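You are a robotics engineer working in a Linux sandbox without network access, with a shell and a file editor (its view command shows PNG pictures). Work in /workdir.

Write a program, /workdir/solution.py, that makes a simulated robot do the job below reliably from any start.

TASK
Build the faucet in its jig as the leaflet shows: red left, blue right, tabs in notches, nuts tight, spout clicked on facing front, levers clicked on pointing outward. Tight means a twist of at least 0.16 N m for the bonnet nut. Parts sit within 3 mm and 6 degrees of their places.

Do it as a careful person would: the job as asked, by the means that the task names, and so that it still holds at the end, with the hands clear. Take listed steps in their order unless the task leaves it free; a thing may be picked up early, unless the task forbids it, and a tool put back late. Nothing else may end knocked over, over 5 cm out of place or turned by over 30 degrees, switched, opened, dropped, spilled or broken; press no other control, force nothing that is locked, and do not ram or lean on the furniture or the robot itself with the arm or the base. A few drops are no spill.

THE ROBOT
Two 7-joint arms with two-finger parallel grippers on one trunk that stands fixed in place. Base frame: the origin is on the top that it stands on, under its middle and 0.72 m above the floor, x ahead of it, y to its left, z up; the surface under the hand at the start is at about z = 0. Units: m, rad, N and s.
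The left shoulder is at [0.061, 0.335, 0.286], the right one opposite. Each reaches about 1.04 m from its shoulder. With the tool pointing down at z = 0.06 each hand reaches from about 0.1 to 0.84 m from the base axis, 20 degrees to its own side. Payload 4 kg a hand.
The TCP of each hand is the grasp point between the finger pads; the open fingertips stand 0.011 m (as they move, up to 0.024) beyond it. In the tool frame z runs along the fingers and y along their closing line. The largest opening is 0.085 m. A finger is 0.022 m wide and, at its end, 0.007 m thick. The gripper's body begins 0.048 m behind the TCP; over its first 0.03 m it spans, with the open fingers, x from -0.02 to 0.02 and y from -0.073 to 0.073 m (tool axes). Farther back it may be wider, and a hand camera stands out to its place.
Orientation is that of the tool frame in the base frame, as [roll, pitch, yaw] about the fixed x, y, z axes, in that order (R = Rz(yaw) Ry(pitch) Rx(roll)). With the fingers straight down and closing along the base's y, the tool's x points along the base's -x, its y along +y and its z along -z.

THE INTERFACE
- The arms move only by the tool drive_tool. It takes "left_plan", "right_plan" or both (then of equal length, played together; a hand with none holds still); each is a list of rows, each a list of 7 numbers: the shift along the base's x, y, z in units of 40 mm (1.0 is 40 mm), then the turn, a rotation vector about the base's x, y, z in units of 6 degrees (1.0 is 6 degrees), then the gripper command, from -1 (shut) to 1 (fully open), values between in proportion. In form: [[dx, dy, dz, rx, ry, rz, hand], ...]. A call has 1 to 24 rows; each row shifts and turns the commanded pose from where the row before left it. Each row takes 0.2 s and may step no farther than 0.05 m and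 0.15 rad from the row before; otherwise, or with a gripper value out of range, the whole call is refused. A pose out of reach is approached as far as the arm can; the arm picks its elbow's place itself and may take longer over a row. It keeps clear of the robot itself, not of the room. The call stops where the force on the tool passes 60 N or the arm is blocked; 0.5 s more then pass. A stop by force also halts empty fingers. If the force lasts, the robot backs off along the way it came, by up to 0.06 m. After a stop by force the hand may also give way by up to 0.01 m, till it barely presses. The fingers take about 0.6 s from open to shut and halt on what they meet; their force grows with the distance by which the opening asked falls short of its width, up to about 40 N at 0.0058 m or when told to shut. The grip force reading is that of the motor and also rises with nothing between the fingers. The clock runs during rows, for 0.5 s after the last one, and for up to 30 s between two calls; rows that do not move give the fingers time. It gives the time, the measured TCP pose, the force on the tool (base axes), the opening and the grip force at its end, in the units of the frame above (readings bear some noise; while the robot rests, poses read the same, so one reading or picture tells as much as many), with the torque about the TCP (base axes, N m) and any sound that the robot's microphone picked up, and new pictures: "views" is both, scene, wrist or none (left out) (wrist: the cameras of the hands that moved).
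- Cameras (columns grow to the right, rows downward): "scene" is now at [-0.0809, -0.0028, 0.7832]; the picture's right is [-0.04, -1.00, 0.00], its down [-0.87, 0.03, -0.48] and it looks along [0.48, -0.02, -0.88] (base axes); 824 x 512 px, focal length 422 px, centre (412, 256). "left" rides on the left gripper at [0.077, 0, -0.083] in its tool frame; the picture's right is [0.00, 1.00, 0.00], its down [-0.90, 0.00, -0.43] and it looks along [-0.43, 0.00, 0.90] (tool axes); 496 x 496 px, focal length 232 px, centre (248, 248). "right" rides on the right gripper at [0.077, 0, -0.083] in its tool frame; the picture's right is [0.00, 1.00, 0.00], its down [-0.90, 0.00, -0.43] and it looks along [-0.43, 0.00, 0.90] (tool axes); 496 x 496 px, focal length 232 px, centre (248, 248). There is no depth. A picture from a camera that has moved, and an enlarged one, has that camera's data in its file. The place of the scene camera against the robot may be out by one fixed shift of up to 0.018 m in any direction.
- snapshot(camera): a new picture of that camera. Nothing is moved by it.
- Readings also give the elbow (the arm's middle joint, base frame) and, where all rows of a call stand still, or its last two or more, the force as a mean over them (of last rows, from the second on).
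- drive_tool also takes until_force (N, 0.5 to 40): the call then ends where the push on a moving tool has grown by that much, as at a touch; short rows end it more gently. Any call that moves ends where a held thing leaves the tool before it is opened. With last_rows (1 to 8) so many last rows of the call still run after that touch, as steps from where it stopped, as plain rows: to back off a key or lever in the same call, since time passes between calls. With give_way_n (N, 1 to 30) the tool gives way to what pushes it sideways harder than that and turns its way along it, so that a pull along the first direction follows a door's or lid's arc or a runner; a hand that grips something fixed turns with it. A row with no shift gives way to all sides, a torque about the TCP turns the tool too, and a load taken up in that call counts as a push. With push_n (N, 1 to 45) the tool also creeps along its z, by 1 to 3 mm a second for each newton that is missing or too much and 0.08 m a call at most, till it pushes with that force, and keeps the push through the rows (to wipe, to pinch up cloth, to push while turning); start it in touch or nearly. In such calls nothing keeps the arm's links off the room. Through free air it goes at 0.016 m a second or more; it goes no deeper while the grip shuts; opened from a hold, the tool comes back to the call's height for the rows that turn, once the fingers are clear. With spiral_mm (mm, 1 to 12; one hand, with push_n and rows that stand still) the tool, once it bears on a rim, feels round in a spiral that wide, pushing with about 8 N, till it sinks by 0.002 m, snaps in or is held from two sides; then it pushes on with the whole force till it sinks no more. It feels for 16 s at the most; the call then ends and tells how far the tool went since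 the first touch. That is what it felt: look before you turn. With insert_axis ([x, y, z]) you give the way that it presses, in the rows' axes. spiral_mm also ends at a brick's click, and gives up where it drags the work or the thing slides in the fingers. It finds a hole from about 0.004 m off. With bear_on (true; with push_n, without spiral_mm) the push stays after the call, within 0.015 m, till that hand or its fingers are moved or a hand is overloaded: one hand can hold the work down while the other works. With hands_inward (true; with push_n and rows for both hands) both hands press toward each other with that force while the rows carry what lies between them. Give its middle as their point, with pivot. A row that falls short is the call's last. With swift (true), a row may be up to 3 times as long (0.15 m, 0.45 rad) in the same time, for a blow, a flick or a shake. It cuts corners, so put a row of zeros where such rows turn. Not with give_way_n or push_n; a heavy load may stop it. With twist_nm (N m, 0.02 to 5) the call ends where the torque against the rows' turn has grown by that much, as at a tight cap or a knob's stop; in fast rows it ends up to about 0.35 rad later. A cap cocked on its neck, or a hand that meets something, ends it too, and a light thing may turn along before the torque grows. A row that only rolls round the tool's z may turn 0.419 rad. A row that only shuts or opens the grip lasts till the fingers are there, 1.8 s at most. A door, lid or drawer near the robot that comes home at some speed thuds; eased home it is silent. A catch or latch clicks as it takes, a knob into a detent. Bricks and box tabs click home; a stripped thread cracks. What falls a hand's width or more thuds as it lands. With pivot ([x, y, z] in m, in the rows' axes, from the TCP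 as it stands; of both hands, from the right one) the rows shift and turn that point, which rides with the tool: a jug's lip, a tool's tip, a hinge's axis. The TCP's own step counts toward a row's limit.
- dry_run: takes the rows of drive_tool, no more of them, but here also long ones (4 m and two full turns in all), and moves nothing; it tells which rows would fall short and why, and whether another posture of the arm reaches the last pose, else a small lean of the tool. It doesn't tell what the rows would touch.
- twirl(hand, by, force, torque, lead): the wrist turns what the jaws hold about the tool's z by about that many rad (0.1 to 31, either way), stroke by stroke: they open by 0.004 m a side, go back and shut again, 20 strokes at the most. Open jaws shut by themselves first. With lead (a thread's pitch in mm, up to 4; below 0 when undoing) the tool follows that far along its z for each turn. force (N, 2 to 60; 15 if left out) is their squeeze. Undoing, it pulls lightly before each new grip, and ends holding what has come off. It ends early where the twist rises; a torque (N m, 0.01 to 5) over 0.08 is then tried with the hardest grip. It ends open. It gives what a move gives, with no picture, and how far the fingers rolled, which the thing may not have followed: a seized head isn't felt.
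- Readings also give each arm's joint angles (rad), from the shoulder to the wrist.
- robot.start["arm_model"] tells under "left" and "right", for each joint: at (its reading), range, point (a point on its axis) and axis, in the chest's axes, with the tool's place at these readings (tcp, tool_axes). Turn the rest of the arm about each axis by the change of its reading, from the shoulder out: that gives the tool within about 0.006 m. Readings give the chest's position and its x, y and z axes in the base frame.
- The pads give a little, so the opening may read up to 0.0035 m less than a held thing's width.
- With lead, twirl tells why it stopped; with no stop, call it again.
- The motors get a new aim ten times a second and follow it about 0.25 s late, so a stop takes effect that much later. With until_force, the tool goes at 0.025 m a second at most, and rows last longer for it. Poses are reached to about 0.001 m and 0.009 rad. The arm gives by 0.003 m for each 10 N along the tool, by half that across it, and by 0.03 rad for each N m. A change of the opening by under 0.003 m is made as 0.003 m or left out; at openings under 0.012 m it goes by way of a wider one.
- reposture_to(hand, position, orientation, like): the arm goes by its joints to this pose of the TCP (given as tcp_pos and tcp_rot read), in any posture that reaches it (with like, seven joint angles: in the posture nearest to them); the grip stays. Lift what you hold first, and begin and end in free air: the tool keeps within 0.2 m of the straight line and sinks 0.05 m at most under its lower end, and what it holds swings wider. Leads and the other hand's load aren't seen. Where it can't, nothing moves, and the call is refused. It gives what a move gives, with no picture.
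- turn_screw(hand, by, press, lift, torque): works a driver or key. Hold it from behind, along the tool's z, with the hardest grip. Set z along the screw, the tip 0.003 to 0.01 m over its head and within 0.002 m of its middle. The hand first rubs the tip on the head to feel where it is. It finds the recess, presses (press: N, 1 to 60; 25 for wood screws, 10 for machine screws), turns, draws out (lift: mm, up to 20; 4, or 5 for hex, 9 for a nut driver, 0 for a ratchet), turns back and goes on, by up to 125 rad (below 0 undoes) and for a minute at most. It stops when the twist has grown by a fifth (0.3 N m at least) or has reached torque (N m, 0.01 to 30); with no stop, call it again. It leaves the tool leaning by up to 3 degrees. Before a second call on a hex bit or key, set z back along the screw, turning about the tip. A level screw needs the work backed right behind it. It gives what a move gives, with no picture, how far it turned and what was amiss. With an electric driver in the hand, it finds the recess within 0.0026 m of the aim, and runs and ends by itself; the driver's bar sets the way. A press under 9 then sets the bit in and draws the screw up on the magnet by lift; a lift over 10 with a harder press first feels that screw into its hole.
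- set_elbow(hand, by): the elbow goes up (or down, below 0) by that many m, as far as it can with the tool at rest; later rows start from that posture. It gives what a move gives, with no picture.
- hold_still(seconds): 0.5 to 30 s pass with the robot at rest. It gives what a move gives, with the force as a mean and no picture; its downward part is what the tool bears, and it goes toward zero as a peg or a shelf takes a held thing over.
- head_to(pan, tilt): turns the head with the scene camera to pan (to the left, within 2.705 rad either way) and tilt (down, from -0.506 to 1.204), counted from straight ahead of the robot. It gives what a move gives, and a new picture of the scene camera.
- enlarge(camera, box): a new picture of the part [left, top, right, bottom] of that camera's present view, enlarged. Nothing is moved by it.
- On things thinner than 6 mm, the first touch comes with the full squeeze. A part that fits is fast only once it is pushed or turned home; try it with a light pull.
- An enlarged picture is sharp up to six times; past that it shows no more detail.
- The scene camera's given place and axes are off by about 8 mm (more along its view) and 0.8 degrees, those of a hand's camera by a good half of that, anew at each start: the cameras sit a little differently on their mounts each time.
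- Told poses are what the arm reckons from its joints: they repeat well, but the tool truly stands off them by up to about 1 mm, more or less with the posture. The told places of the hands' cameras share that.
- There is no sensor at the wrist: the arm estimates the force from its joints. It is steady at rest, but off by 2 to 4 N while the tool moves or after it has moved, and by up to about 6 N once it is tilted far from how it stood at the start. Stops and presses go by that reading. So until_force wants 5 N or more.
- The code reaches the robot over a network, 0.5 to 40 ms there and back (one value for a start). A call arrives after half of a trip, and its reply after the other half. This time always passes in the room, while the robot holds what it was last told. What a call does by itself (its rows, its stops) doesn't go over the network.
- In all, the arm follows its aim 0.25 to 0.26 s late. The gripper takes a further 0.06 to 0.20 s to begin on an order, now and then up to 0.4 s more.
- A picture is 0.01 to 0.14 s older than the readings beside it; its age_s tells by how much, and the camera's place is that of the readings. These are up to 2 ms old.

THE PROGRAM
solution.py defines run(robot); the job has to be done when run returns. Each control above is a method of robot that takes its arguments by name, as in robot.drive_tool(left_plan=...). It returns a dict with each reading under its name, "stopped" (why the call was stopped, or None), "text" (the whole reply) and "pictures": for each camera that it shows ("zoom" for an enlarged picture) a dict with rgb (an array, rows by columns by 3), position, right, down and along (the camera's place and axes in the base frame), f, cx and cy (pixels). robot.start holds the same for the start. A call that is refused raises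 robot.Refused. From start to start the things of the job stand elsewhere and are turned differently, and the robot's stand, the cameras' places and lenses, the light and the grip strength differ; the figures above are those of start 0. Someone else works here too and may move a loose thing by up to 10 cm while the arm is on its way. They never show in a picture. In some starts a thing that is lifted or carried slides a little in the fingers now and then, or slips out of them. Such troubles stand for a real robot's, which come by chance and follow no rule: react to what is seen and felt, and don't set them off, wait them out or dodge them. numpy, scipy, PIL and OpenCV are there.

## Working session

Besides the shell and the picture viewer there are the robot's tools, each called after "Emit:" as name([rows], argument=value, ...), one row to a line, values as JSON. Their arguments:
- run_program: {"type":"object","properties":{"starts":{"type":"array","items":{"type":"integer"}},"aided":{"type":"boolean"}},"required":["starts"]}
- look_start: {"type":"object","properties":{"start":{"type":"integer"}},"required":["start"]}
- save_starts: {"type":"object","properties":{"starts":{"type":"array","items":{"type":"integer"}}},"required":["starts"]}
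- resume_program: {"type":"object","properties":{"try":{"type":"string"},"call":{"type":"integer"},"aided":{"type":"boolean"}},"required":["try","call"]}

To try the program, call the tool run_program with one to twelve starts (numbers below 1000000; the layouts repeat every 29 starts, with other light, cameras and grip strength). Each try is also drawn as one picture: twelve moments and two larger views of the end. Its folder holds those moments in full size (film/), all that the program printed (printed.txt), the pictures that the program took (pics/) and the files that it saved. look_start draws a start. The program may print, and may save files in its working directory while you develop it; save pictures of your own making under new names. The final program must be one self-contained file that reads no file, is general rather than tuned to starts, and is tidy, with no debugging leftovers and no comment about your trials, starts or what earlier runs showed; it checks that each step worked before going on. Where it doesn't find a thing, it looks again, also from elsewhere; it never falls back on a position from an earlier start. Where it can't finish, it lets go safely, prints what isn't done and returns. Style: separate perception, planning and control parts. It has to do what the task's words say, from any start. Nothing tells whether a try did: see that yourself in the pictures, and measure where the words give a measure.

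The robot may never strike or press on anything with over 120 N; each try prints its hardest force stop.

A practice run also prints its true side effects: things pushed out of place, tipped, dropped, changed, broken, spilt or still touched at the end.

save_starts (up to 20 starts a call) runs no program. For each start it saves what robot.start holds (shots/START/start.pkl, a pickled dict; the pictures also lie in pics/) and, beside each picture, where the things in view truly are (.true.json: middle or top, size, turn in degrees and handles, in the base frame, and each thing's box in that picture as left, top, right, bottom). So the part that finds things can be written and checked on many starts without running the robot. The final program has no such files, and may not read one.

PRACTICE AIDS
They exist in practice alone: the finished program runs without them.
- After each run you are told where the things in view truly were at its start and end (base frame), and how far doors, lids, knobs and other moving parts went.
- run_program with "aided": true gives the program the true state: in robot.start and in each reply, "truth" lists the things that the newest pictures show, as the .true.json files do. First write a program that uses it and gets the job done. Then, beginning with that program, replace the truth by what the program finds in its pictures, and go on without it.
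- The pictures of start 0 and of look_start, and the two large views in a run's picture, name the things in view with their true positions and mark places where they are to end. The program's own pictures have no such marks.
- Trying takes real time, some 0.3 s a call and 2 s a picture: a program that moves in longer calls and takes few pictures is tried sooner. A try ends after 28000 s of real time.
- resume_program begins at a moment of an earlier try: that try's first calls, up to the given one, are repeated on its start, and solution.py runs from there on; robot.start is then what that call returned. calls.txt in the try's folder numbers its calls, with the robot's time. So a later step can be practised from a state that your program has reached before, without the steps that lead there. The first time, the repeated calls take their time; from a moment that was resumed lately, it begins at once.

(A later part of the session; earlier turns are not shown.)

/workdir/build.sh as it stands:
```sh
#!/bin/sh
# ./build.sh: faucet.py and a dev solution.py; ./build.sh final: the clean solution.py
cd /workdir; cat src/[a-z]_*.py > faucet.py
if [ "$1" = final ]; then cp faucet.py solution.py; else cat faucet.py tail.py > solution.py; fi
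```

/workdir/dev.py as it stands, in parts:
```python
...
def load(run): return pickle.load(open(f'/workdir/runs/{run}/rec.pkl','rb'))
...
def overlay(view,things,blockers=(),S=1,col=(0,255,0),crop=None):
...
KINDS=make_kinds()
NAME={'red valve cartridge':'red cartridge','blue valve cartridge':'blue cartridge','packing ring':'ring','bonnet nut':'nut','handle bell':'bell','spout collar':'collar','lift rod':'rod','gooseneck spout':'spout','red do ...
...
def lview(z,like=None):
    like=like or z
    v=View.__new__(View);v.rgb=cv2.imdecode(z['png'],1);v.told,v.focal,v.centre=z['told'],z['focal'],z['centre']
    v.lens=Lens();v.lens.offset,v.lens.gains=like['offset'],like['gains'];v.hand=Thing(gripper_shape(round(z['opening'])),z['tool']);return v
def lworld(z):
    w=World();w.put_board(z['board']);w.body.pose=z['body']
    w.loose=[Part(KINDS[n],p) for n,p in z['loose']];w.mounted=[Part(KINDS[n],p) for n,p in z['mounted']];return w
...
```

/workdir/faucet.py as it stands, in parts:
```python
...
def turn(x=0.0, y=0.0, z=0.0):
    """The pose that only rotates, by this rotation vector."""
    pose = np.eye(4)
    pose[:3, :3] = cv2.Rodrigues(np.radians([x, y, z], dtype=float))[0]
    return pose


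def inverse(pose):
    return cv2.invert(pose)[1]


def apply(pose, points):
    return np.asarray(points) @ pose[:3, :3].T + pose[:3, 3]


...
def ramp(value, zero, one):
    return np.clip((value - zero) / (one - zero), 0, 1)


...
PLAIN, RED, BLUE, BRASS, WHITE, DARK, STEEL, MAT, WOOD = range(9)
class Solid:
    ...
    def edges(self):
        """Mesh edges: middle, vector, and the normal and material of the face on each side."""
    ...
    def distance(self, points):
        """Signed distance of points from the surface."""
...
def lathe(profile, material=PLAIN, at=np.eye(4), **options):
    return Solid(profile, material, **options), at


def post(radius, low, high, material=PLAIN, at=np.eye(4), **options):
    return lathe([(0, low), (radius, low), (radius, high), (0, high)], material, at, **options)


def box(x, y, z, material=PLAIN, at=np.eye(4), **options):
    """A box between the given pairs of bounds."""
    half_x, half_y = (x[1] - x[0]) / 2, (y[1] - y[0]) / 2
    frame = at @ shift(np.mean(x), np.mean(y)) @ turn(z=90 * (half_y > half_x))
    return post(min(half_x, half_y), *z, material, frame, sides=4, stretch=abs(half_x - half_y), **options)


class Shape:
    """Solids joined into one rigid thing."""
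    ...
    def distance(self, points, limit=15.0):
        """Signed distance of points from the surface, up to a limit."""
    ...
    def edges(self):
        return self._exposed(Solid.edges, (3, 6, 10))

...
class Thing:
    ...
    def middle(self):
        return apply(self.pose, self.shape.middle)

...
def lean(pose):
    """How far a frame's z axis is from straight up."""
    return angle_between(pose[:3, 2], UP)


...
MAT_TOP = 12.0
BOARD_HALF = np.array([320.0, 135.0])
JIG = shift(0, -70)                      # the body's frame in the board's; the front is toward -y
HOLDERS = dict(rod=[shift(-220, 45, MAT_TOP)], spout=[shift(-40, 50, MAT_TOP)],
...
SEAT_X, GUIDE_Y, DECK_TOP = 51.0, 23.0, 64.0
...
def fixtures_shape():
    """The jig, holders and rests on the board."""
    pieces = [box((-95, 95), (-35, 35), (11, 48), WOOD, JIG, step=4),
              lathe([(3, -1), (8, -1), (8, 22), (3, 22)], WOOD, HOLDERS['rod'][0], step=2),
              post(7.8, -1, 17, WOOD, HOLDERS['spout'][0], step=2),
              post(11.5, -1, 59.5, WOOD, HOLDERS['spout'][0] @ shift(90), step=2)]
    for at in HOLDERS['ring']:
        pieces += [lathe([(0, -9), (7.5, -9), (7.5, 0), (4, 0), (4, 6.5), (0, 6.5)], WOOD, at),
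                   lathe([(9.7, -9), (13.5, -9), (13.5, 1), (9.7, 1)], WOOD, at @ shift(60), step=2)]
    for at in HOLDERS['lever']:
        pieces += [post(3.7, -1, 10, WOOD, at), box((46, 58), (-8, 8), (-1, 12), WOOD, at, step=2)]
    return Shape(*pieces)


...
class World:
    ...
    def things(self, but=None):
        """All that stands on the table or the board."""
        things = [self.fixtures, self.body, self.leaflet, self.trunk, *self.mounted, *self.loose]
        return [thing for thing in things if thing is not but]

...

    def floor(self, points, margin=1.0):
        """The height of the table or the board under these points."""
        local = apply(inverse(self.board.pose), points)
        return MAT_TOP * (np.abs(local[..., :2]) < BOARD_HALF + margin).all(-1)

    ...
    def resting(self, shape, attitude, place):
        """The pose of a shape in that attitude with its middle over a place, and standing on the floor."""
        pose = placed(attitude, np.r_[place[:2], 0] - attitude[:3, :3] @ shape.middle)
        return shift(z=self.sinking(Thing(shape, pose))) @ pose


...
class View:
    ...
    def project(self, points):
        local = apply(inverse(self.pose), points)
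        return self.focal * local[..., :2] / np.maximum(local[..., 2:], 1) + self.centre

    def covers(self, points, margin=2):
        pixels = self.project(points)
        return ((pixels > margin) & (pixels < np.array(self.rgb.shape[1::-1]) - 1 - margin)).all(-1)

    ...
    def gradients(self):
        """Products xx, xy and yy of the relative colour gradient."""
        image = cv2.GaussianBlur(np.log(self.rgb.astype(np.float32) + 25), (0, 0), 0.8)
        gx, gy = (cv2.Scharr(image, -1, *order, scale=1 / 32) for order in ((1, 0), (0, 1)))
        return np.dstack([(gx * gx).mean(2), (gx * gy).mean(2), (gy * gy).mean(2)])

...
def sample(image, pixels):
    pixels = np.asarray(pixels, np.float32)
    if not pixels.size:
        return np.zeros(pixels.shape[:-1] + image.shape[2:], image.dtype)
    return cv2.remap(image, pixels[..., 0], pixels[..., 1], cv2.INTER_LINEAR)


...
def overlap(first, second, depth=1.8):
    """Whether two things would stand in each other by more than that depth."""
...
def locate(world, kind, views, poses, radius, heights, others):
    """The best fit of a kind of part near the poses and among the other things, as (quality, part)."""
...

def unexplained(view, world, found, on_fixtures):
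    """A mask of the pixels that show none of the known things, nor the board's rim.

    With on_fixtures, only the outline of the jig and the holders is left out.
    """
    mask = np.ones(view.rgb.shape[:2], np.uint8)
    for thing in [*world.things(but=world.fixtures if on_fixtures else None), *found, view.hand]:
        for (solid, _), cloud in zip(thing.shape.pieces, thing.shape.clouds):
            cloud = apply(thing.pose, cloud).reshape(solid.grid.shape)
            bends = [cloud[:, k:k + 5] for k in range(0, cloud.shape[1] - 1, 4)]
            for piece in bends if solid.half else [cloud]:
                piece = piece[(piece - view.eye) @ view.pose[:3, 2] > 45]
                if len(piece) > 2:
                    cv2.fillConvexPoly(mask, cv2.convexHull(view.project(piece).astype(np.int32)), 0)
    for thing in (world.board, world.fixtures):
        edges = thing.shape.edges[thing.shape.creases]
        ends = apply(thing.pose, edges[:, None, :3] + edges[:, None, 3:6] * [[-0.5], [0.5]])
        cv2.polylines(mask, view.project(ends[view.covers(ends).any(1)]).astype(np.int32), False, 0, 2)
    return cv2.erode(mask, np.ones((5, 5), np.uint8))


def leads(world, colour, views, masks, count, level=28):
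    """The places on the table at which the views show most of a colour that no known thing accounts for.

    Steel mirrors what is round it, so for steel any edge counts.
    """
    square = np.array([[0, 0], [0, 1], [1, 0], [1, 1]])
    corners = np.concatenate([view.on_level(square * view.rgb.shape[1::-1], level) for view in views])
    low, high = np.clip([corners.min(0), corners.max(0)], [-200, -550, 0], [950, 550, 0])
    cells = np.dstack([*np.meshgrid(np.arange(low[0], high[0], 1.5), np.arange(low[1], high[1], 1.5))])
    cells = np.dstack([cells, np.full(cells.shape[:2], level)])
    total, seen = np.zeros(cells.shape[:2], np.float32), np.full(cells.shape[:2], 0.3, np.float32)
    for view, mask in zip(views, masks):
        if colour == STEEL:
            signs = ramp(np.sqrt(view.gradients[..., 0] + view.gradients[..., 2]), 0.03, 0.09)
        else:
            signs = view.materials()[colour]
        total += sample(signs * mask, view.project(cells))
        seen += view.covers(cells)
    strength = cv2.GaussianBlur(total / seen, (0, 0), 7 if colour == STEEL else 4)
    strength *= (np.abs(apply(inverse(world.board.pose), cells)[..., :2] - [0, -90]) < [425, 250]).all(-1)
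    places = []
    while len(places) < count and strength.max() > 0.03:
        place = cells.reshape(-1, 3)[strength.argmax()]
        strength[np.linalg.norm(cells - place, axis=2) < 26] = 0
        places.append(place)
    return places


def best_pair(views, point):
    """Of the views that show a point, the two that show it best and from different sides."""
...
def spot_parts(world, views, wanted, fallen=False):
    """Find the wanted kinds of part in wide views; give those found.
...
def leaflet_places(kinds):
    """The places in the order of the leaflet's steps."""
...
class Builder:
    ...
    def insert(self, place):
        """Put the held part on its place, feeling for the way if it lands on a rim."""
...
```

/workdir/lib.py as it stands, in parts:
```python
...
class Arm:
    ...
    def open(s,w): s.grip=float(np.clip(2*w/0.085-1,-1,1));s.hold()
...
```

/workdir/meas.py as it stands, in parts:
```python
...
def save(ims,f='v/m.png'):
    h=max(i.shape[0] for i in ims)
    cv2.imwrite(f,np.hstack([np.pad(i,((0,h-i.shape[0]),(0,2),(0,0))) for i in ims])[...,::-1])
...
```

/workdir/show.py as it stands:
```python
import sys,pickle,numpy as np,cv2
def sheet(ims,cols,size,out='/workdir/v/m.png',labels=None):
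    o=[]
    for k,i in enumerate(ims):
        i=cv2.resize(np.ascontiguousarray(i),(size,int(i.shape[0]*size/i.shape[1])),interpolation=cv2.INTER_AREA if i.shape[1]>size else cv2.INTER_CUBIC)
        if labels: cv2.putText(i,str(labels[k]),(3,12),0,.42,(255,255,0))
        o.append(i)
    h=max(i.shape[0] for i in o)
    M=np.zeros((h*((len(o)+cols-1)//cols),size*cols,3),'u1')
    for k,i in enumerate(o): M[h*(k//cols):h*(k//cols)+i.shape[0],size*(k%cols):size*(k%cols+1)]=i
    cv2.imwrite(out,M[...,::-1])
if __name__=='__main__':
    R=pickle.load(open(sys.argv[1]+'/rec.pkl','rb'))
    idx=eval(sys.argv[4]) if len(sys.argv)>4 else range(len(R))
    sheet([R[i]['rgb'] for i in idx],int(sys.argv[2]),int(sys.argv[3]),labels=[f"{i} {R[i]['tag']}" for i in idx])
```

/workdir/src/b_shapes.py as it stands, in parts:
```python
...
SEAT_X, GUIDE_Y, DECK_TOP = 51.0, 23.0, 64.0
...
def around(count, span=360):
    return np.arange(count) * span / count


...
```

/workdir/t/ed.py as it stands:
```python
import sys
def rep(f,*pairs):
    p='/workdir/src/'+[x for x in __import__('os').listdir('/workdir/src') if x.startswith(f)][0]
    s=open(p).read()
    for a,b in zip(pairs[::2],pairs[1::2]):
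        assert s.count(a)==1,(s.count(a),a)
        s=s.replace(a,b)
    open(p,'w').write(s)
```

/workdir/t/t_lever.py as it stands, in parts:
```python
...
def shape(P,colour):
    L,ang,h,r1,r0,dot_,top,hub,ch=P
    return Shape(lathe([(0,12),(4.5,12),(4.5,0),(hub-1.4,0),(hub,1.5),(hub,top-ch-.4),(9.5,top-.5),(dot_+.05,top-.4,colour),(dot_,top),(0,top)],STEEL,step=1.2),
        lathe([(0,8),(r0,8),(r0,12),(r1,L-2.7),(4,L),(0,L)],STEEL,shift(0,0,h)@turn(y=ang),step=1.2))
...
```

View /workdir/v/m.png

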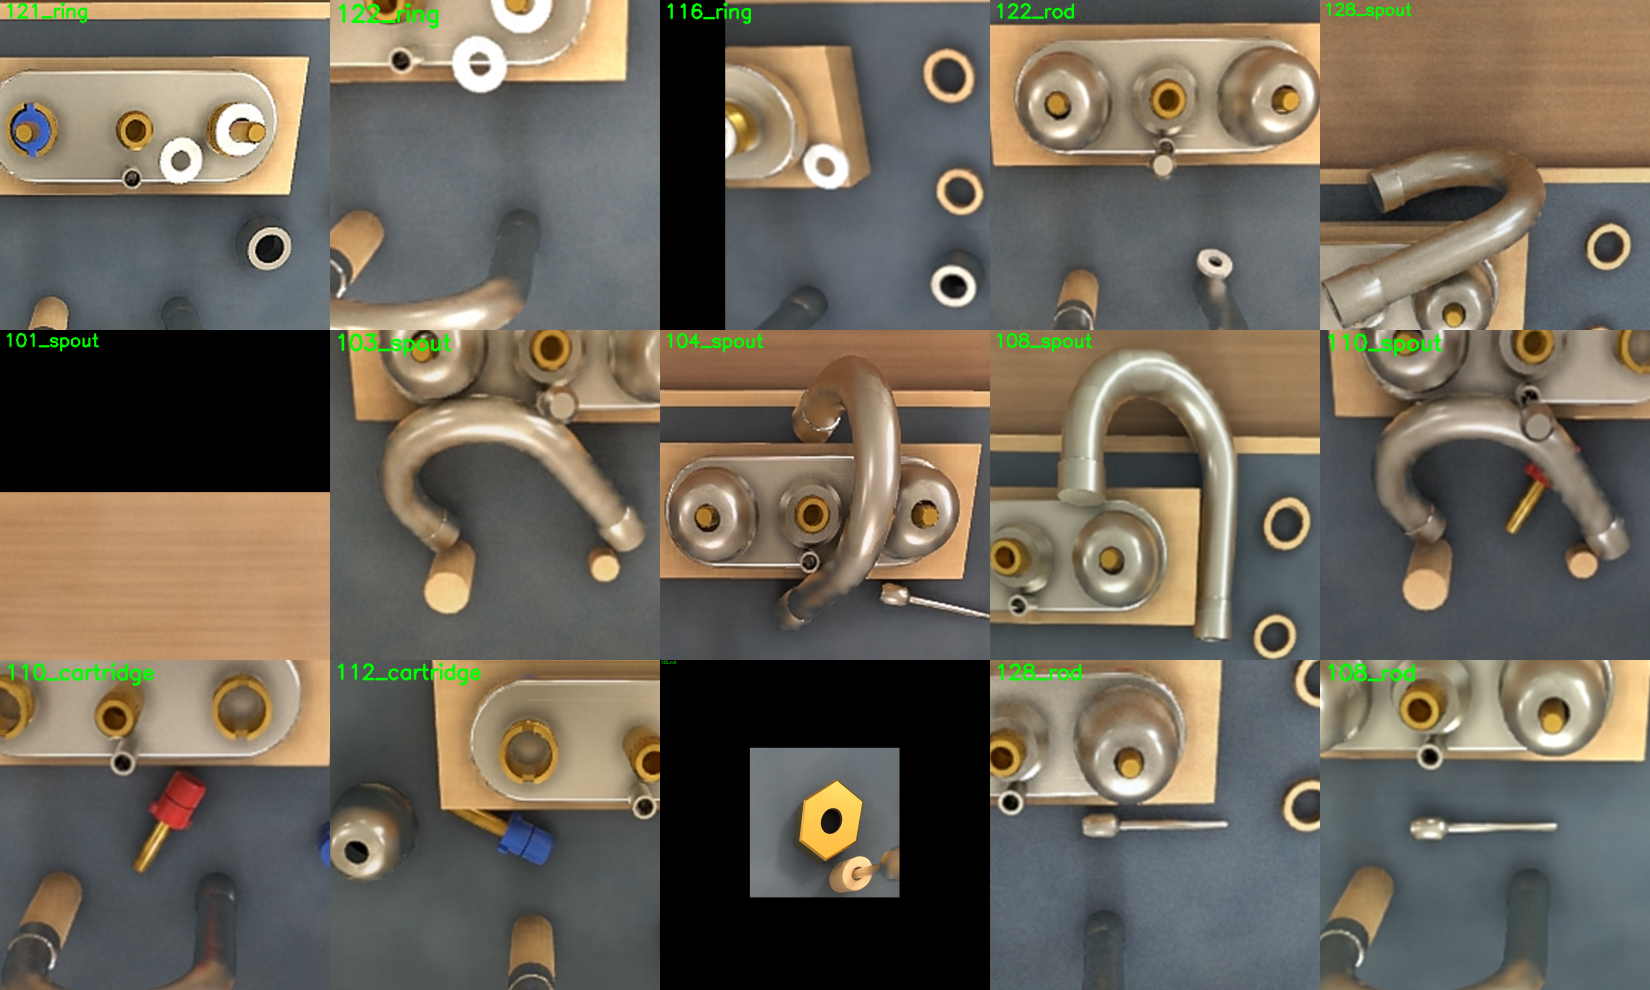

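```bash
cd /workdir; cat t_fall.py; cat t/cut.py
```

```text
"""offline: plan recoveries for fallen parts"""
from t_plan import *
rng=np.random.default_rng(int(sys.argv[1]));only=sys.argv[2:] 
s=1;st=pickle.load(open(f'shots/{s}/start.pkl','rb'))
for place in leaflet_places(KINDS):
  if 'right' in place.name or (only and place.name.split()[-1] not in only): continue
  k=place.kind
  fams={}
  for a in k.tumbles+k.rests:
      if lean(a)>60: fams.setdefault(round(lean(a)),[]).append(a)
  for ln,A in fams.items():
   for rep in range(3):
    w=layout(s);reach=Reach(st,'left')
    for pl in leaflet_places(KINDS):
        c=[p for p in w.loose if p.kind is pl.kind][0]
        if pl.name==place.name: part=c;break
        c.pose=w.body.pose@pl.home;w.loose.remove(c);w.mounted.append(c)
    m0=part.middle
    while True:
        part.pose=w.resting(k.shape,A[rng.integers(len(A))],m0+rng.normal(0,35,3))
        if min(o.distance(part.points).min() for o in w.things(but=part))>0 and len(set(w.floor(part.points)))==1: break
    o='';t0=time.time();p0=np.r_[part.middle[:2],heading(part.pose[:3,2])].round()
    for j in range(4):
        tr,m=plan_step(w,reach,part,place)
        if tr is None: o+=' NONE';break
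        o+=f" {'M' if m else 'S'}{tr.cost:.0f}/w{tr.grasp.width:.0f}/t{angle_between((part.pose@tr.grasp.pose)[:3,2],-UP):.0f}>{angle_between((tr.goal@tr.grasp.pose)[:3,2],-UP):.0f}/l{lean(tr.goal):.0f}/g{(tr.opening-tr.grasp.width)/2:.0f},{(tr.release-tr.grasp.width)/2:.0f}"
        if m: break
        g=tr.goal;c=apply(g,k.shape.middle)
        if lean(g)<35: att=levelled(g)
        else:
            att=min([turn(z=z)@a for a in k.tumbles+k.rests if 80<lean(a)<100 for z in (0,5)],key=lambda a:np.linalg.norm(rotation_vector(a@inverse(g))) if 'lever' in k.name or k.name in('nut','spout') else angle_between(a[:3,2],g[:3,2]))
        part.pose=w.resting(k.shape,att,c);part.staged=True
    print(k.name,ln,p0,o,'%.0fs'%(time.time()-t0),flush=True)
"""keep, for each impasse, the last survey rounds as a small test case"""
from dev import *
import re,os
os.makedirs('t/cases',exist_ok=True)
for d in sorted(glob.glob(f'runs/{sys.argv[1]}*')):
    L=None;last=-1;first=0;place=''
    for l in open(d+'/log.txt'):
        m=re.search(r'<look (\d+)',l)
        if m:last=int(m[1])
        m=re.search(r' fill (.*?) =',l)
        if m:place=m[1];first=last+1
        if 'IMPASSE' in l:
            L=L or looks(d[5:]);ks=range(first,last+1)
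            wide=[k for k in ks if 'wide_views' in L[k]['tag']][-18:];close=[k for k in ks if 'close_views' in L[k]['tag']][-6:]
            n=f"{d[5:8]}_{d.split('start')[1]}_{place.split()[-1]}"
            pickle.dump(dict(wide=[L[k] for k in wide],close=[L[k] for k in close],place=place,start=int(d.split('start')[1])),open(f't/cases/{n}.pkl','wb'));print(n,first,last,len(wide),close)
```

```bash
cd /workdir/t; cat > e43.py <<'E'
from ed import rep
rep('c','''def unexplained(view, world, found, on_fixtures):
    """A mask of the pixels that show none of the known things, nor the board's rim.

    With on_fixtures, only the outline of the jig and the holders is left out.
    """
    mask = np.ones(view.rgb.shape[:2], np.uint8)
    for thing in [*world.things(but=world.fixtures if on_fixtures else None), *found, view.hand]:
        for (solid, _), cloud in zip(thing.shape.pieces, thing.shape.clouds):
''','''def unexplained(view, world, found, on_fixtures):
    """A mask of the pixels that show none of the known things, nor the board's rim.

    With on_fixtures, only the outline of the jig, the holders and the body's deck is left out.
    """
    mask = np.ones(view.rgb.shape[:2], np.uint8)
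    for thing in [*world.things(but=world.fixtures if on_fixtures else None), *found, view.hand]:
        for (solid, _), cloud in zip(thing.shape.pieces, thing.shape.clouds):
            if on_fixtures and thing is world.body and STEEL in solid.materials:
                continue
''',
'''    for thing in (world.board, world.fixtures):
        edges''','''    for thing in (world.board, world.fixtures, world.body):
        edges''',
'''    cells = np.dstack([cells, np.full(cells.shape[:2], level)])
''','''    cells = np.dstack([cells, np.full(cells.shape[:2], level)])
    cells[world.is_over_jig(cells), 2] = DECK_TOP + 4
''',
'''- [0, -90]) < [425, 250]).all(-1)''','''- [0, -115]) < [425, 275]).all(-1)''')
rep('b','''    def floor(self, points, margin=1.0):''','''    def is_over_jig(self, points):
        return (np.abs(apply(inverse(self.body.pose), points)[..., :2]) < JIG_HALF).all(-1)

    def floor(self, points, margin=1.0):''',
'''BOARD_HALF = np.array([320.0, 135.0])
''','''BOARD_HALF, JIG_HALF = np.array([320.0, 135.0]), np.array([95.0, 35.0])
''','box((-95, 95), (-35, 35), (11, 48), WOOD, JIG, step=4)','box(*np.outer(JIG_HALF, [-1, 1]), (11, 48), WOOD, JIG, step=4)')
E
python e43.py; cd ..; ./build.sh; export OPENBLAS_NUM_THREADS=1 PYTHONPATH=$PYTHONPATH:/workdir; cat > t/t_case.py <<'E'
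from dev import *
import faucet
sys.path.insert(0,'t');from vc import C
PL={p.name:p for p in leaflet_places(KINDS)}
V=int(__import__('os').environ.get('V',0))
ol,oc=faucet.leads,faucet.locate
def ld(w,c,*a): r=ol(w,c,*a);V and print('   leads',c,[p.round().tolist() for p in r]);return r
def lc(*a,**k):
    r=oc(*a,**k)
    if V and r[1]: print('    loc',round(r[0],2),r[1].middle,round(lean(r[1].pose)))
    return r
faucet.leads=ld;faucet.locate=lc
if __name__=='__main__':
  ims=[]
  for n in C:
    if not any(a in n for a in sys.argv[1:]): continue
    c=pickle.load(open(f't/cases/{n}.pkl','rb'));k=PL[c['place']].kind
    for r in range(0,len(c['wide']),6):
        Z=c['wide'][r:r+6];w=lworld(Z[-1]);w.loose=[p for p in w.loose if p.kind is not k or np.linalg.norm(p.middle-C[n])>60 and k.name in('bell','nut')]
        T=[t for z in Z for t in z['truth'] if NAME.get(t['name'])==k.name];t=min(T,key=lambda t:np.linalg.norm(np.array(t['centre'])*1000-C[n])) if T else None
        views=[lview(z) for z in Z];t0=time.time();f=spot_parts(w,views,[k],True)
        print(n,r,t and (t['centre'],t['tilt']),'->',[(p.middle.round(1).tolist(),round(lean(p.pose))) for p in f],'%.0fs'%(time.time()-t0),flush=True)
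        if f: ims.append(overlay(best_pair(views,f[0].middle)[0],f,w.things(),S=2,crop=(f[0].middle,k.shape.radius+25)))
  if ims: sheet(ims,6,270)
E
python t/t_case.py ring 122_rod 101
```

```text
031_121_ring 0 ([0.447, 0.047, 0.066], 0) -> [] 6s
031_121_ring 6 ([0.447, 0.047, 0.066], 0) -> [] 5s
031_121_ring 12 ([0.447, 0.047, 0.066], 0) -> [] 6s
031_122_ring 0 ([0.449, 0.036, 0.066], 0) -> [] 4s
031_122_ring 6 ([0.449, 0.036, 0.066], 0) -> [([449.5, 14.2, 34.9], 50)] 4s
031_122_ring 12 ([0.449, 0.036, 0.066], 0) -> [] 7s
031_116_ring 0 ([0.295, -0.039, 0.05], 0) -> [] 5s
031_116_ring 6 ([0.295, -0.039, 0.05], 0) -> [] 6s
031_116_ring 12 ([0.295, -0.039, 0.05], 0) -> [([295.0, -38.4, 49.7], 15)] 3s
031_122_rod 0 ([0.418, 0.028, 0.068], 8) -> [] 5s
031_122_rod 6 ([0.418, 0.028, 0.068], 8) -> [] 5s
031_122_rod 12 ([0.418, 0.028, 0.068], 8) -> [] 6s
031_101_spout 0 ([0.433, 0.107, 0.164], 12) -> [] 8s
031_101_spout 6 ([0.433, 0.107, 0.164], 12) -> [] 14s
031_101_spout 12 ([0.433, 0.107, 0.164], 12) -> [] 12s
```

```bash
cd /workdir; export OPENBLAS_NUM_THREADS=1 PYTHONPATH=$PYTHONPATH:/workdir; V=1 python t/t_case.py 121_ring 116_ring | head -60
```

```text
    loc 0.1 [631.04  79.53  19.55] 0
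    loc 0.1 [628.56  15.09  17.81] 0
   leads 4 [[845.0, 163.0, 28.0], [845.0, 136.0, 28.0], [446.0, 53.0, 68.0]]
    loc 0.03 [855.6  159.59  10.09] 54
    loc 0.05 [854.58 126.63  10.09] 46
   leads 6 [[845.0, -1.0, 28.0], [446.0, 55.0, 68.0], [845.0, -28.0, 28.0], [845.0, -55.0, 28.0]]
    loc 0.04 [852.32   2.25  10.09] 49
    loc 0.04 [847.49 -14.99  16.53] 56
    loc 0.02 [856.62 -60.87  15.31] 93
   leads 6 [[845.0, -1.0, 28.0], [446.0, 55.0, 68.0], [845.0, -28.0, 28.0], [845.0, -55.0, 28.0]]
    loc 0.04 [852.32   2.25  10.09] 49
    loc 0.04 [847.49 -14.99  16.53] 56
    loc 0.02 [856.62 -60.87  15.31] 93
031_121_ring 0 ([0.447, 0.047, 0.066], 0) -> [] 6s
    loc 0.12 [627.83  80.59  17.61] 0
    loc 0.14 [627.94  16.27  17.67] 9
   leads 4 [[844.0, 364.0, 28.0], [844.0, 337.0, 28.0], [844.0, 268.0, 28.0]]
    loc 0.03 [855.87 331.96  10.12] 45
    loc 0.03 [855.74 273.68  10.12] 46
   leads 6 [[840.0, -149.0, 28.0], [841.0, 162.0, 28.0], [381.0, -68.0, 28.0], [843.0, 55.0, 28.0]]
    loc 0.08 [853.27 157.5   13.45] 47
    loc 0.07 [378.51 -76.9   57.06] 68
    loc 0.02 [854.45  55.72   9.72] 60
   leads 6 [[840.0, -149.0, 28.0], [841.0, 162.0, 28.0], [381.0, -68.0, 28.0], [843.0, 55.0, 28.0]]
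    loc 0.08 [853.27 157.5   13.45] 47
    loc 0.07 [378.51 -76.9   57.06] 68
    loc 0.02 [854.45  55.72   9.72] 60
031_121_ring 6 ([0.447, 0.047, 0.066], 0) -> [] 5s
    loc 0.1 [632.41  79.32  15.33] 0
    loc 0.1 [632.25  14.54  18.1 ] 0
   leads 4 [[845.0, 135.0, 28.0], [444.0, 49.0, 68.0], [845.0, 162.0, 28.0]]
    loc 0.07 [855.46 141.18  11.54] 72
    loc 0.09 [855.14 156.82  11.54] 70
   leads 6 [[446.0, 49.0, 68.0], [845.0, -30.0, 28.0], [843.0, -3.0, 28.0], [843.0, -57.0, 28.0]]
    loc 0.05 [856.   -32.34  13.98] 51
    loc 0.02 [851.32   0.24  10.26] 57
    loc 0.07 [854.76 -60.51   8.67] 57
   leads 6 [[446.0, 49.0, 68.0], [845.0, -30.0, 28.0], [843.0, -3.0, 28.0], [843.0, -57.0, 28.0]]
    loc 0.05 [856.   -32.34  13.98] 51
    loc 0.02 [851.32   0.24  10.26] 57
    loc 0.07 [854.76 -60.51   8.67] 57
031_121_ring 12 ([0.447, 0.047, 0.066], 0) -> [] 6s
    loc 0.1 [168.83 -79.18  19.59] 0
    loc 0.09 [168.7  -15.17  20.97] 13
   leads 4 [[-45.0, -172.0, 28.0], [-45.0, -145.0, 28.0], [294.0, -48.0, 68.0]]
    loc 0.01 [ -51.19 -172.64   10.06] 61
    loc 0.04 [ -51.18 -150.24   10.02] 61
   leads 6 [[-40.0, -43.0, 28.0], [293.0, -46.0, 68.0], [-45.0, -96.0, 28.0], [-45.0, -186.0, 28.0]]
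    loc 0.08 [-34.57 -33.42  11.51] 70
    loc 0.06 [ -54.94 -103.53   11.53] 62
    loc 0.02 [ -54.83 -179.13   11.53] 62
   leads 6 [[-40.0, -43.0, 28.0], [293.0, -46.0, 68.0], [-45.0, -96.0, 28.0], [-45.0, -186.0, 28.0]]
    loc 0.08 [-34.57 -33.42  11.51] 70
    loc 0.06 [ -54.94 -103.53   11.53] 62
    loc 0.02 [ -54.83 -179.13   11.53] 62
031_116_ring 0 ([0.295, -0.039, 0.05], 0) -> [] 4s
    loc 0.1 [172.92 -80.93  18.56] 11
    loc 0.14 [172.64 -16.57  18.75] 0
   leads 4 [[-44.0, -258.0, 28.0], [-44.0, -285.0, 28.0], [296.0, -50.0, 68.0]]
    loc 0.01 [ -54.49 -257.12   11.51] 61Traceback (most recent call last):
  File "/workdir/t/t_case.py", line 22, in <module>
    print(n,r,t and (t['centre'],t['tilt']),'->',[(p.middle.round(1).tolist(),round(lean(p.pose))) for p in f],'%.0fs'%(time.time()-t0),flush=True)
    ~~~~~^^^^^^^^^^^^^^^^^^^^^^^^^^^^^^^^^^^^^^^^^^^^^^^^^^^^^^^^^^^^^^^^^^^^^^^^^^^^^^^^^^^^^^^^^^^^^^^^^^^^^^^^^^^^^^^^^^^^^^^^^^^^^^^^^^^^^^^^^^
BrokenPipeError: [Errno 32] Broken pipe
Exception ignored on flushing sys.stdout:
BrokenPipeError: [Errno 32] Broken pipe
```

```bash
cd /workdir; export OPENBLAS_NUM_THREADS=1 PYTHONPATH=$PYTHONPATH:/workdir; cat > t/dbg1.py <<'E'
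from dev import *
import faucet
oc=faucet.could_lie
def cl(w,t,o,l):
    r=oc(w,t,o,l);print(r,t.middle,round(lean(t.pose)),l,[overlap(t,x,l) for x in o[:4]]);return r
faucet.could_lie=cl
for n,P in (('031_121_ring',(446,53,68)),('031_116_ring',(294,-48,68))):
    c=pickle.load(open(f't/cases/{n}.pkl','rb'));Z=c['wide'][:6];w=lworld(Z[-1]);k=KINDS['ring'];P=np.array(P,float)
    print([(p.kind.name,p.middle) for p in w.loose if p.kind is k])
    views=best_pair([lview(z) for z in Z],P);print([v.eye for v in views])
    print(locate(w,k,views,[w.resting(k.shape,p,P) for p in k.rests+k.tumbles],13,np.arange(-12,65,4),w.things()))
E
python t/dbg1.py
```

```text
[]
[array([466.58, 131.03, 392.71]), array([375.78, 130.63, 392.4 ])]
True [448.17  46.5   66.65] 25 3.5 [np.False_, np.False_, np.False_, np.False_]
True [448.04  46.4   65.36] 20 2 [np.False_, np.False_, np.False_, np.False_]
True [448.17  47.58  69.95] 0 3.5 [np.False_, np.False_, np.False_, np.False_]
True [448.17  46.5   66.65] 25 3.5 [np.False_, np.False_, np.False_, np.False_]
True [447.94  46.4   65.46] 19 2 [np.False_, np.False_, np.False_, np.False_]
(np.float64(0.8309788953415743), Part(shape=<faucet.Shape object at 0x7feb0af9b380>, pose=array([[ -0.03,  -1.  ,  -0.04, 448.02],
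       [  0.95,  -0.04,   0.32,  45.77],
       [ -0.33,  -0.03,   0.95,  63.62],
       [  0.  ,   0.  ,   0.  ,   1.  ]])))
[]
[array([ 330.31, -124.54,  395.92]), array([ 150.11, -127.75,  390.81])]
True [295.08 -38.25  50.65] 25 3.5 [np.False_, np.False_, np.False_, np.False_]
True [294.53 -38.17  50.74] 14 2 [np.False_, np.False_, np.False_, np.False_]
True [294.   -39.33  53.95] 0 3.5 [np.False_, np.False_, np.False_, np.False_]
True [294.   -38.25  50.65] 25 3.5 [np.False_, np.False_, np.False_, np.False_]
True [294.43 -38.05  50.75] 16 2 [np.False_, np.False_, np.False_, np.False_]
(np.float64(0.7630352052694523), Part(shape=<faucet.Shape object at 0x7feb0af9b380>, pose=array([[ -0.07,   0.99,  -0.1 , 294.62],
       [ -0.96,  -0.09,  -0.26, -37.55],
       [ -0.27,   0.08,   0.96,  48.87],
       [  0.  ,   0.  ,   0.  ,   1.  ]])))
```

```bash
cd /workdir/t; cat > e44.py <<'E'
from ed import rep
rep('c','''        on_jig = fallen and world.fixtures.distance(place[None])[0] < 15
''','''        on_jig = fallen and world.fixtures.distance(np.r_[place[:2], 28][None])[0] < 15
''',
'''(edges[:, 9] == edges[:, 13])] *= 0.5
''','''(edges[:, 9] == edges[:, 13])] *= 0.5
        clarity[~rim & (edges[:, 9] == WHITE)] *= 0.3
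''',
'''    Steel mirrors what is round it, so for steel any edge counts.
''','''    Steel mirrors what is round it, so for steel any edge counts, but for long ones like the table's.
''',
'''    strength *= (np.abs(''','''    strength -= np.maximum(*[cv2.morphologyEx(strength, cv2.MORPH_OPEN, np.ones(line))
                             for line in ((1, 111), (111, 1))])
    strength *= (np.abs(''')
E
python e44.py; cd ..; ./build.sh; export OPENBLAS_NUM_THREADS=1 PYTHONPATH=$PYTHONPATH:/workdir; V=1 python t/t_case.py _ring 122_rod 101 | grep -v "loc 0.[01]"
```

```text
   leads 4 [[845.0, 163.0, 28.0], [845.0, 136.0, 28.0], [446.0, 53.0, 68.0]]
    loc 0.82 [448.    46.45  65.44] 20
031_121_ring 0 ([0.447, 0.047, 0.066], 0) -> [([448.0, 46.4, 65.4], 20)] 2s
   leads 4 [[447.0, 54.0, 68.0], [396.0, 70.0, 68.0], [843.0, 364.0, 28.0]]
    loc 0.55 [447.74  46.53  65.71] 0
    loc 0.27 [381.85  65.32  88.31] 85
031_121_ring 6 ([0.447, 0.047, 0.066], 0) -> [([447.7, 46.5, 65.7], 0)] 2s
   leads 4 [[845.0, 135.0, 28.0], [444.0, 49.0, 68.0], [845.0, 162.0, 28.0]]
    loc 0.76 [447.71  46.75  67.11] 0
031_121_ring 12 ([0.447, 0.047, 0.066], 0) -> [([447.7, 46.7, 67.1], 0)] 2s
   leads 4 [[844.0, 174.0, 28.0], [844.0, 147.0, 28.0], [843.0, 201.0, 28.0]]
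   leads 6 [[447.0, 15.0, 28.0], [376.0, -66.0, 28.0], [447.0, 28.0, 68.0], [13.0, 55.0, 28.0]]
    loc 0.36 [450.89  28.44  58.22] 83
    loc 0.82 [448.86  34.74  65.68] 18
031_122_ring 0 ([0.449, 0.036, 0.066], 0) -> [([448.9, 34.7, 65.7], 18)] 4s
   leads 4 [[440.0, 72.0, 68.0], [449.0, 30.0, 68.0], [845.0, 363.0, 28.0]]
    loc 0.29 [431.94  62.34  87.27] 73
    loc 0.59 [448.66  35.51  68.36] 0
031_122_ring 6 ([0.449, 0.036, 0.066], 0) -> [([448.7, 35.5, 68.4], 0)] 3s
   leads 4 [[843.0, 131.0, 28.0], [449.0, 43.0, 68.0], [843.0, 158.0, 28.0]]
    loc 0.86 [449.01  35.21  66.04] 0
031_122_ring 12 ([0.449, 0.036, 0.066], 0) -> [([449.0, 35.2, 66.0], 0)] 2s
   leads 4 [[-45.0, -172.0, 28.0], [-45.0, -145.0, 28.0], [294.0, -48.0, 68.0]]
    loc 0.78 [294.42 -38.14  51.11] 18
031_116_ring 0 ([0.295, -0.039, 0.05], 0) -> [([294.4, -38.1, 51.1], 18)] 2s
   leads 4 [[-44.0, -258.0, 28.0], [-44.0, -285.0, 28.0], [296.0, -50.0, 68.0]]
    loc 0.7 [294.07 -37.53  51.29] 0
031_116_ring 6 ([0.295, -0.039, 0.05], 0) -> [([294.1, -37.5, 51.3], 0)] 2s
   leads 4 [[295.0, -45.0, 68.0], [-44.0, -136.0, 28.0], [284.0, -46.0, 28.0]]
    loc 0.82 [294.83 -38.59  50.38] 0
    loc 0.82 [294.82 -38.59  50.39] 0
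031_116_ring 12 ([0.295, -0.039, 0.05], 0) -> [([294.8, -38.6, 50.4], 0)] 3s
   leads 6 [[461.0, -30.0, 28.0], [425.0, 12.0, 28.0], [14.0, 55.0, 28.0], [377.0, -66.0, 28.0]]
    loc 0.21 [459.1  -62.74  28.72] 87
   leads 6 [[461.0, -30.0, 28.0], [425.0, 12.0, 28.0], [14.0, 55.0, 28.0], [377.0, -66.0, 28.0]]
    loc 0.21 [459.1  -62.74  28.72] 87
031_122_rod 0 ([0.418, 0.028, 0.068], 8) -> [] 5s
   leads 6 [[459.0, -24.0, 28.0], [379.0, -68.0, 28.0], [433.0, -18.0, 28.0], [841.0, -150.0, 28.0]]
    loc 0.2 [401.63 -84.81  67.34] 86
   leads 6 [[459.0, -24.0, 28.0], [379.0, -68.0, 28.0], [433.0, -18.0, 28.0], [841.0, -150.0, 28.0]]
    loc 0.2 [401.63 -84.81  67.34] 86
031_122_rod 6 ([0.418, 0.028, 0.068], 8) -> [] 5s
   leads 6 [[460.0, -33.0, 28.0], [10.0, 51.0, 28.0], [843.0, -30.0, 28.0], [370.0, -70.0, 28.0]]
    loc 0.25 [453.64 -61.87  29.37] 91
   leads 6 [[460.0, -33.0, 28.0], [10.0, 51.0, 28.0], [843.0, -30.0, 28.0], [370.0, -70.0, 28.0]]
    loc 0.25 [453.64 -61.87  29.37] 91
031_122_rod 12 ([0.418, 0.028, 0.068], 8) -> [] 6s
   leads 6 [[378.0, -65.0, 28.0], [60.0, 26.0, 28.0], [433.0, 139.0, 28.0], [448.0, 169.0, 28.0]]
   leads 6 [[378.0, -65.0, 28.0], [60.0, 26.0, 28.0], [433.0, 139.0, 28.0], [448.0, 169.0, 28.0]]
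031_101_spout 0 ([0.433, 0.107, 0.164], 12) -> [] 15s
   leads 6 [[61.0, 8.0, 28.0], [510.0, -35.0, 28.0], [361.0, -4.0, 28.0], [544.0, 61.0, 28.0]]
   leads 6 [[61.0, 8.0, 28.0], [510.0, -35.0, 28.0], [361.0, -4.0, 28.0], [544.0, 61.0, 28.0]]
031_101_spout 6 ([0.433, 0.107, 0.164], 12) -> [] 14s
   leads 6 [[3.0, -53.0, 28.0], [845.0, -41.0, 28.0], [464.0, 194.0, 28.0], [371.0, -68.0, 28.0]]
   leads 6 [[3.0, -53.0, 28.0], [845.0, -41.0, 28.0], [464.0, 194.0, 28.0], [371.0, -68.0, 28.0]]
031_101_spout 12 ([0.433, 0.107, 0.164], 12) -> [] 11s
```

```bash
cd /workdir; export OPENBLAS_NUM_THREADS=1 PYTHONPATH=$PYTHONPATH:/workdir; cat > t/mos.py <<'E'
from dev import *
ims=[]
for n,r in (('031_122_rod',6),('031_116_ring',6),('031_122_rod',0),('031_116_ring',0)):
    c=pickle.load(open(f't/cases/{n}.pkl','rb'));Z=c['wide'][r:r+6];w=lworld(Z[-1]);V=[lview(z) for z in Z]
    X,Y=np.meshgrid(np.arange(-520,520,1.3),np.arange(220,-480,-1.3));cells=apply(w.board.pose,np.dstack([X,Y,X*0+10]))
    tot=np.zeros(X.shape+(3,));cnt=np.zeros(X.shape)+1e-3;sg=np.zeros(X.shape)
    for v in V:
        m=unexplained(v,w,[],True);u=v.project(cells);cov=v.covers(cells);tot+=sample(v.rgb,u)*cov[...,None]*(.5+.5*sample(m,u))[...,None];cnt+=cov
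        sg+=sample(ramp(np.sqrt(v.gradients[...,0]+v.gradients[...,2]),.03,.09)*m,u)
    im=(tot/cnt[...,None]);im[...,1]+=200*sg/cnt;im=im.clip(0,255).astype('u1')
    cv2.rectangle(im,(int(95/1.3),int(60/1.3)),(int(945/1.3),int(610/1.3)),(255,0,0),1);ims.append(im)
from PIL import Image
Image.fromarray(np.vstack([np.hstack(ims[:2]),np.hstack(ims[2:])])).save('v/m.png')
E
python t/mos.py
```

```text
(no output)
```

View /workdir/v/m.png

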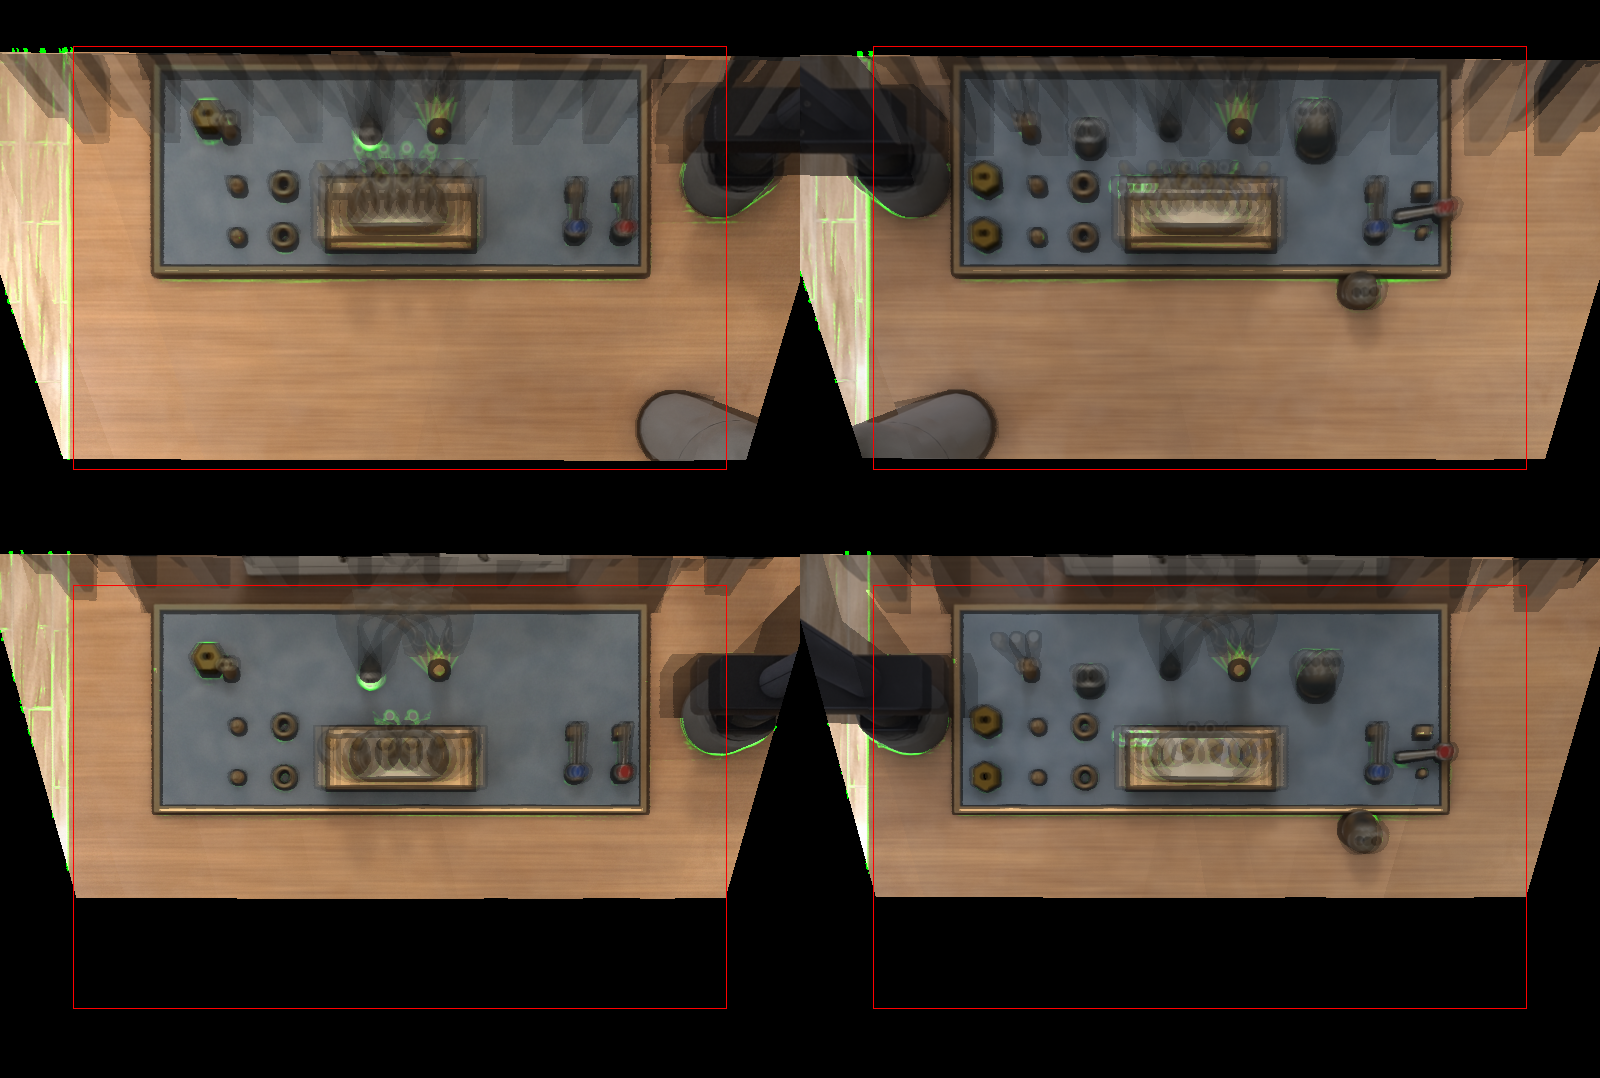

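```bash
cd /workdir/t; cat > e45.py <<'E'
from ed import rep
rep('c','''def unexplained(view, world, found, on_fixtures):''','''def unexplained(view, world, found, on_jig):''',
'''    With on_fixtures, only the outline of the jig, the holders and the body's deck is left out.
''','''    With on_jig, only the outline of the jig and of the body's deck is left out.
''',
'''    for thing in [*world.things(but=world.fixtures if on_fixtures else None), *found, view.hand]:
''','''    for thing in [*world.things(), *found, view.hand]:
''','''            if on_fixtures and thing is world.body and STEEL in solid.materials:
''','''            if on_jig and thing in (world.fixtures, world.body) and solid.stretch >= SEAT_X:
''','''- [0, -115]) < [425, 275]).all(-1)''','''- [0, -110]) < [405, 270]).all(-1)''')
rep('b','''    return Shape(post(46, 0, 55, step=10), box((-50, 98), (-22, 22), (74, 113), step=15),
''','''    return Shape(lathe([(0, 0), (55, 0), (46, 20), (46, 55), (0, 55)], step=10),
                 box((-50, 98), (-22, 22), (74, 113), step=15),
''')
E
python e45.py; cd ..; ./build.sh; export OPENBLAS_NUM_THREADS=1 PYTHONPATH=$PYTHONPATH:/workdir; cat > t/t_any.py <<'E'
from dev import *
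sys.path.insert(0,'t');from vc import C
def anyatt(step,spins):
    return [turn(z=h)@turn(y=t)@turn(z=s) for t in np.arange(step/2,180,step) for h in around(round(360/step*np.sin(np.radians(t)))) for s in around(spins)]
if __name__=='__main__':
  ims=[]
  for n in sys.argv[2:]:
    n='031_'+n;c=pickle.load(open(f't/cases/{n}.pkl','rb'));k=KINDS[n.split('_')[-1]]
    A=anyatt(15,24) if k.name=='spout' else anyatt(10,1)
    for r in (0,):
        Z=c['wide'][r:r+6];w=lworld(Z[-1]);w.loose=[p for p in w.loose if p.kind is not k]
        views=[lview(z) for z in Z];masks=[unexplained(v,w,[],True) for v in views];Ls=leads(w,STEEL,views,masks,3);P=min(Ls,key=lambda p:np.linalg.norm((p-C[n])[:2]))
        t0=time.time();pair=best_pair(views,P)
        s,p=locate(w,k,pair,[w.resting(k.shape,a,P) for a in A],6+.6*k.shape.radius,np.arange(-12,65,4),w.things())
        print(n,len(A),C[n],[l.round().tolist() for l in Ls],round(s,2),p and (p.middle,lean(p.pose)),time.time()-t0,flush=True)
        if p: ims+=[overlay(v,[p],w.things(),S=2,crop=(p.middle,k.shape.radius+25)) for v in pair]
  pickle.dump(ims,open(f't/any{sys.argv[1]}.pkl','wb'))
E
timeout 560 python t/t_any.py 0 103_spout 104_spout 122_rod & timeout 560 python t/t_any.py 1 108_spout 128_spout 110_spout; wait; python -c "
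from dev import *
sheet(sum([pickle.load(open(f't/any{i}.pkl','rb')) for i in (0,1)],[]),4,400)"
```

```text
031_108_spout 4416 (491, 93, 50) [[532.0, 56.0, 28.0], [534.0, 83.0, 28.0], [484.0, 146.0, 28.0]] 0.19 (array([528.22, 102.64,  81.05]), np.float64(128.13538228728288)) 46.375152587890625
031_103_spout 4416 (396, -13, 42) [[464.0, -27.0, 28.0], [378.0, 6.0, 28.0], [356.0, -24.0, 28.0]] 0.5 (array([397.65, -14.61,  40.27]), np.float64(60.25966957778461)) 48.28719782829285
031_128_spout 4416 (489, 128, 53) [[440.0, 111.0, 28.0], [466.0, 117.0, 28.0], [491.0, 108.0, 28.0]] 0.0 None 49.1944260597229
031_104_spout 4416 (430, 71, 61) [[414.0, 7.0, 28.0], [428.0, 106.0, 28.0], [440.0, 13.0, 28.0]] 0.16 (array([392.4 ,  94.84, 129.36]), np.float64(101.90691989981136)) 50.12190294265747
031_122_rod 412 (417, 28, 68) [[461.0, -30.0, 28.0], [422.0, 12.0, 28.0], [417.0, 27.0, 68.0]] 0.55 (array([413.25,  27.66,  70.59]), np.float64(11.358051504315588)) 4.531437158584595
031_110_spout 4416 (398, 14, 42) [[545.0, -69.0, 28.0], [372.0, 9.0, 28.0], [417.0, -6.0, 28.0]] 0.49 (array([396.71,  15.24,  39.69]), np.float64(61.31389794175997)) 47.952733516693115
```

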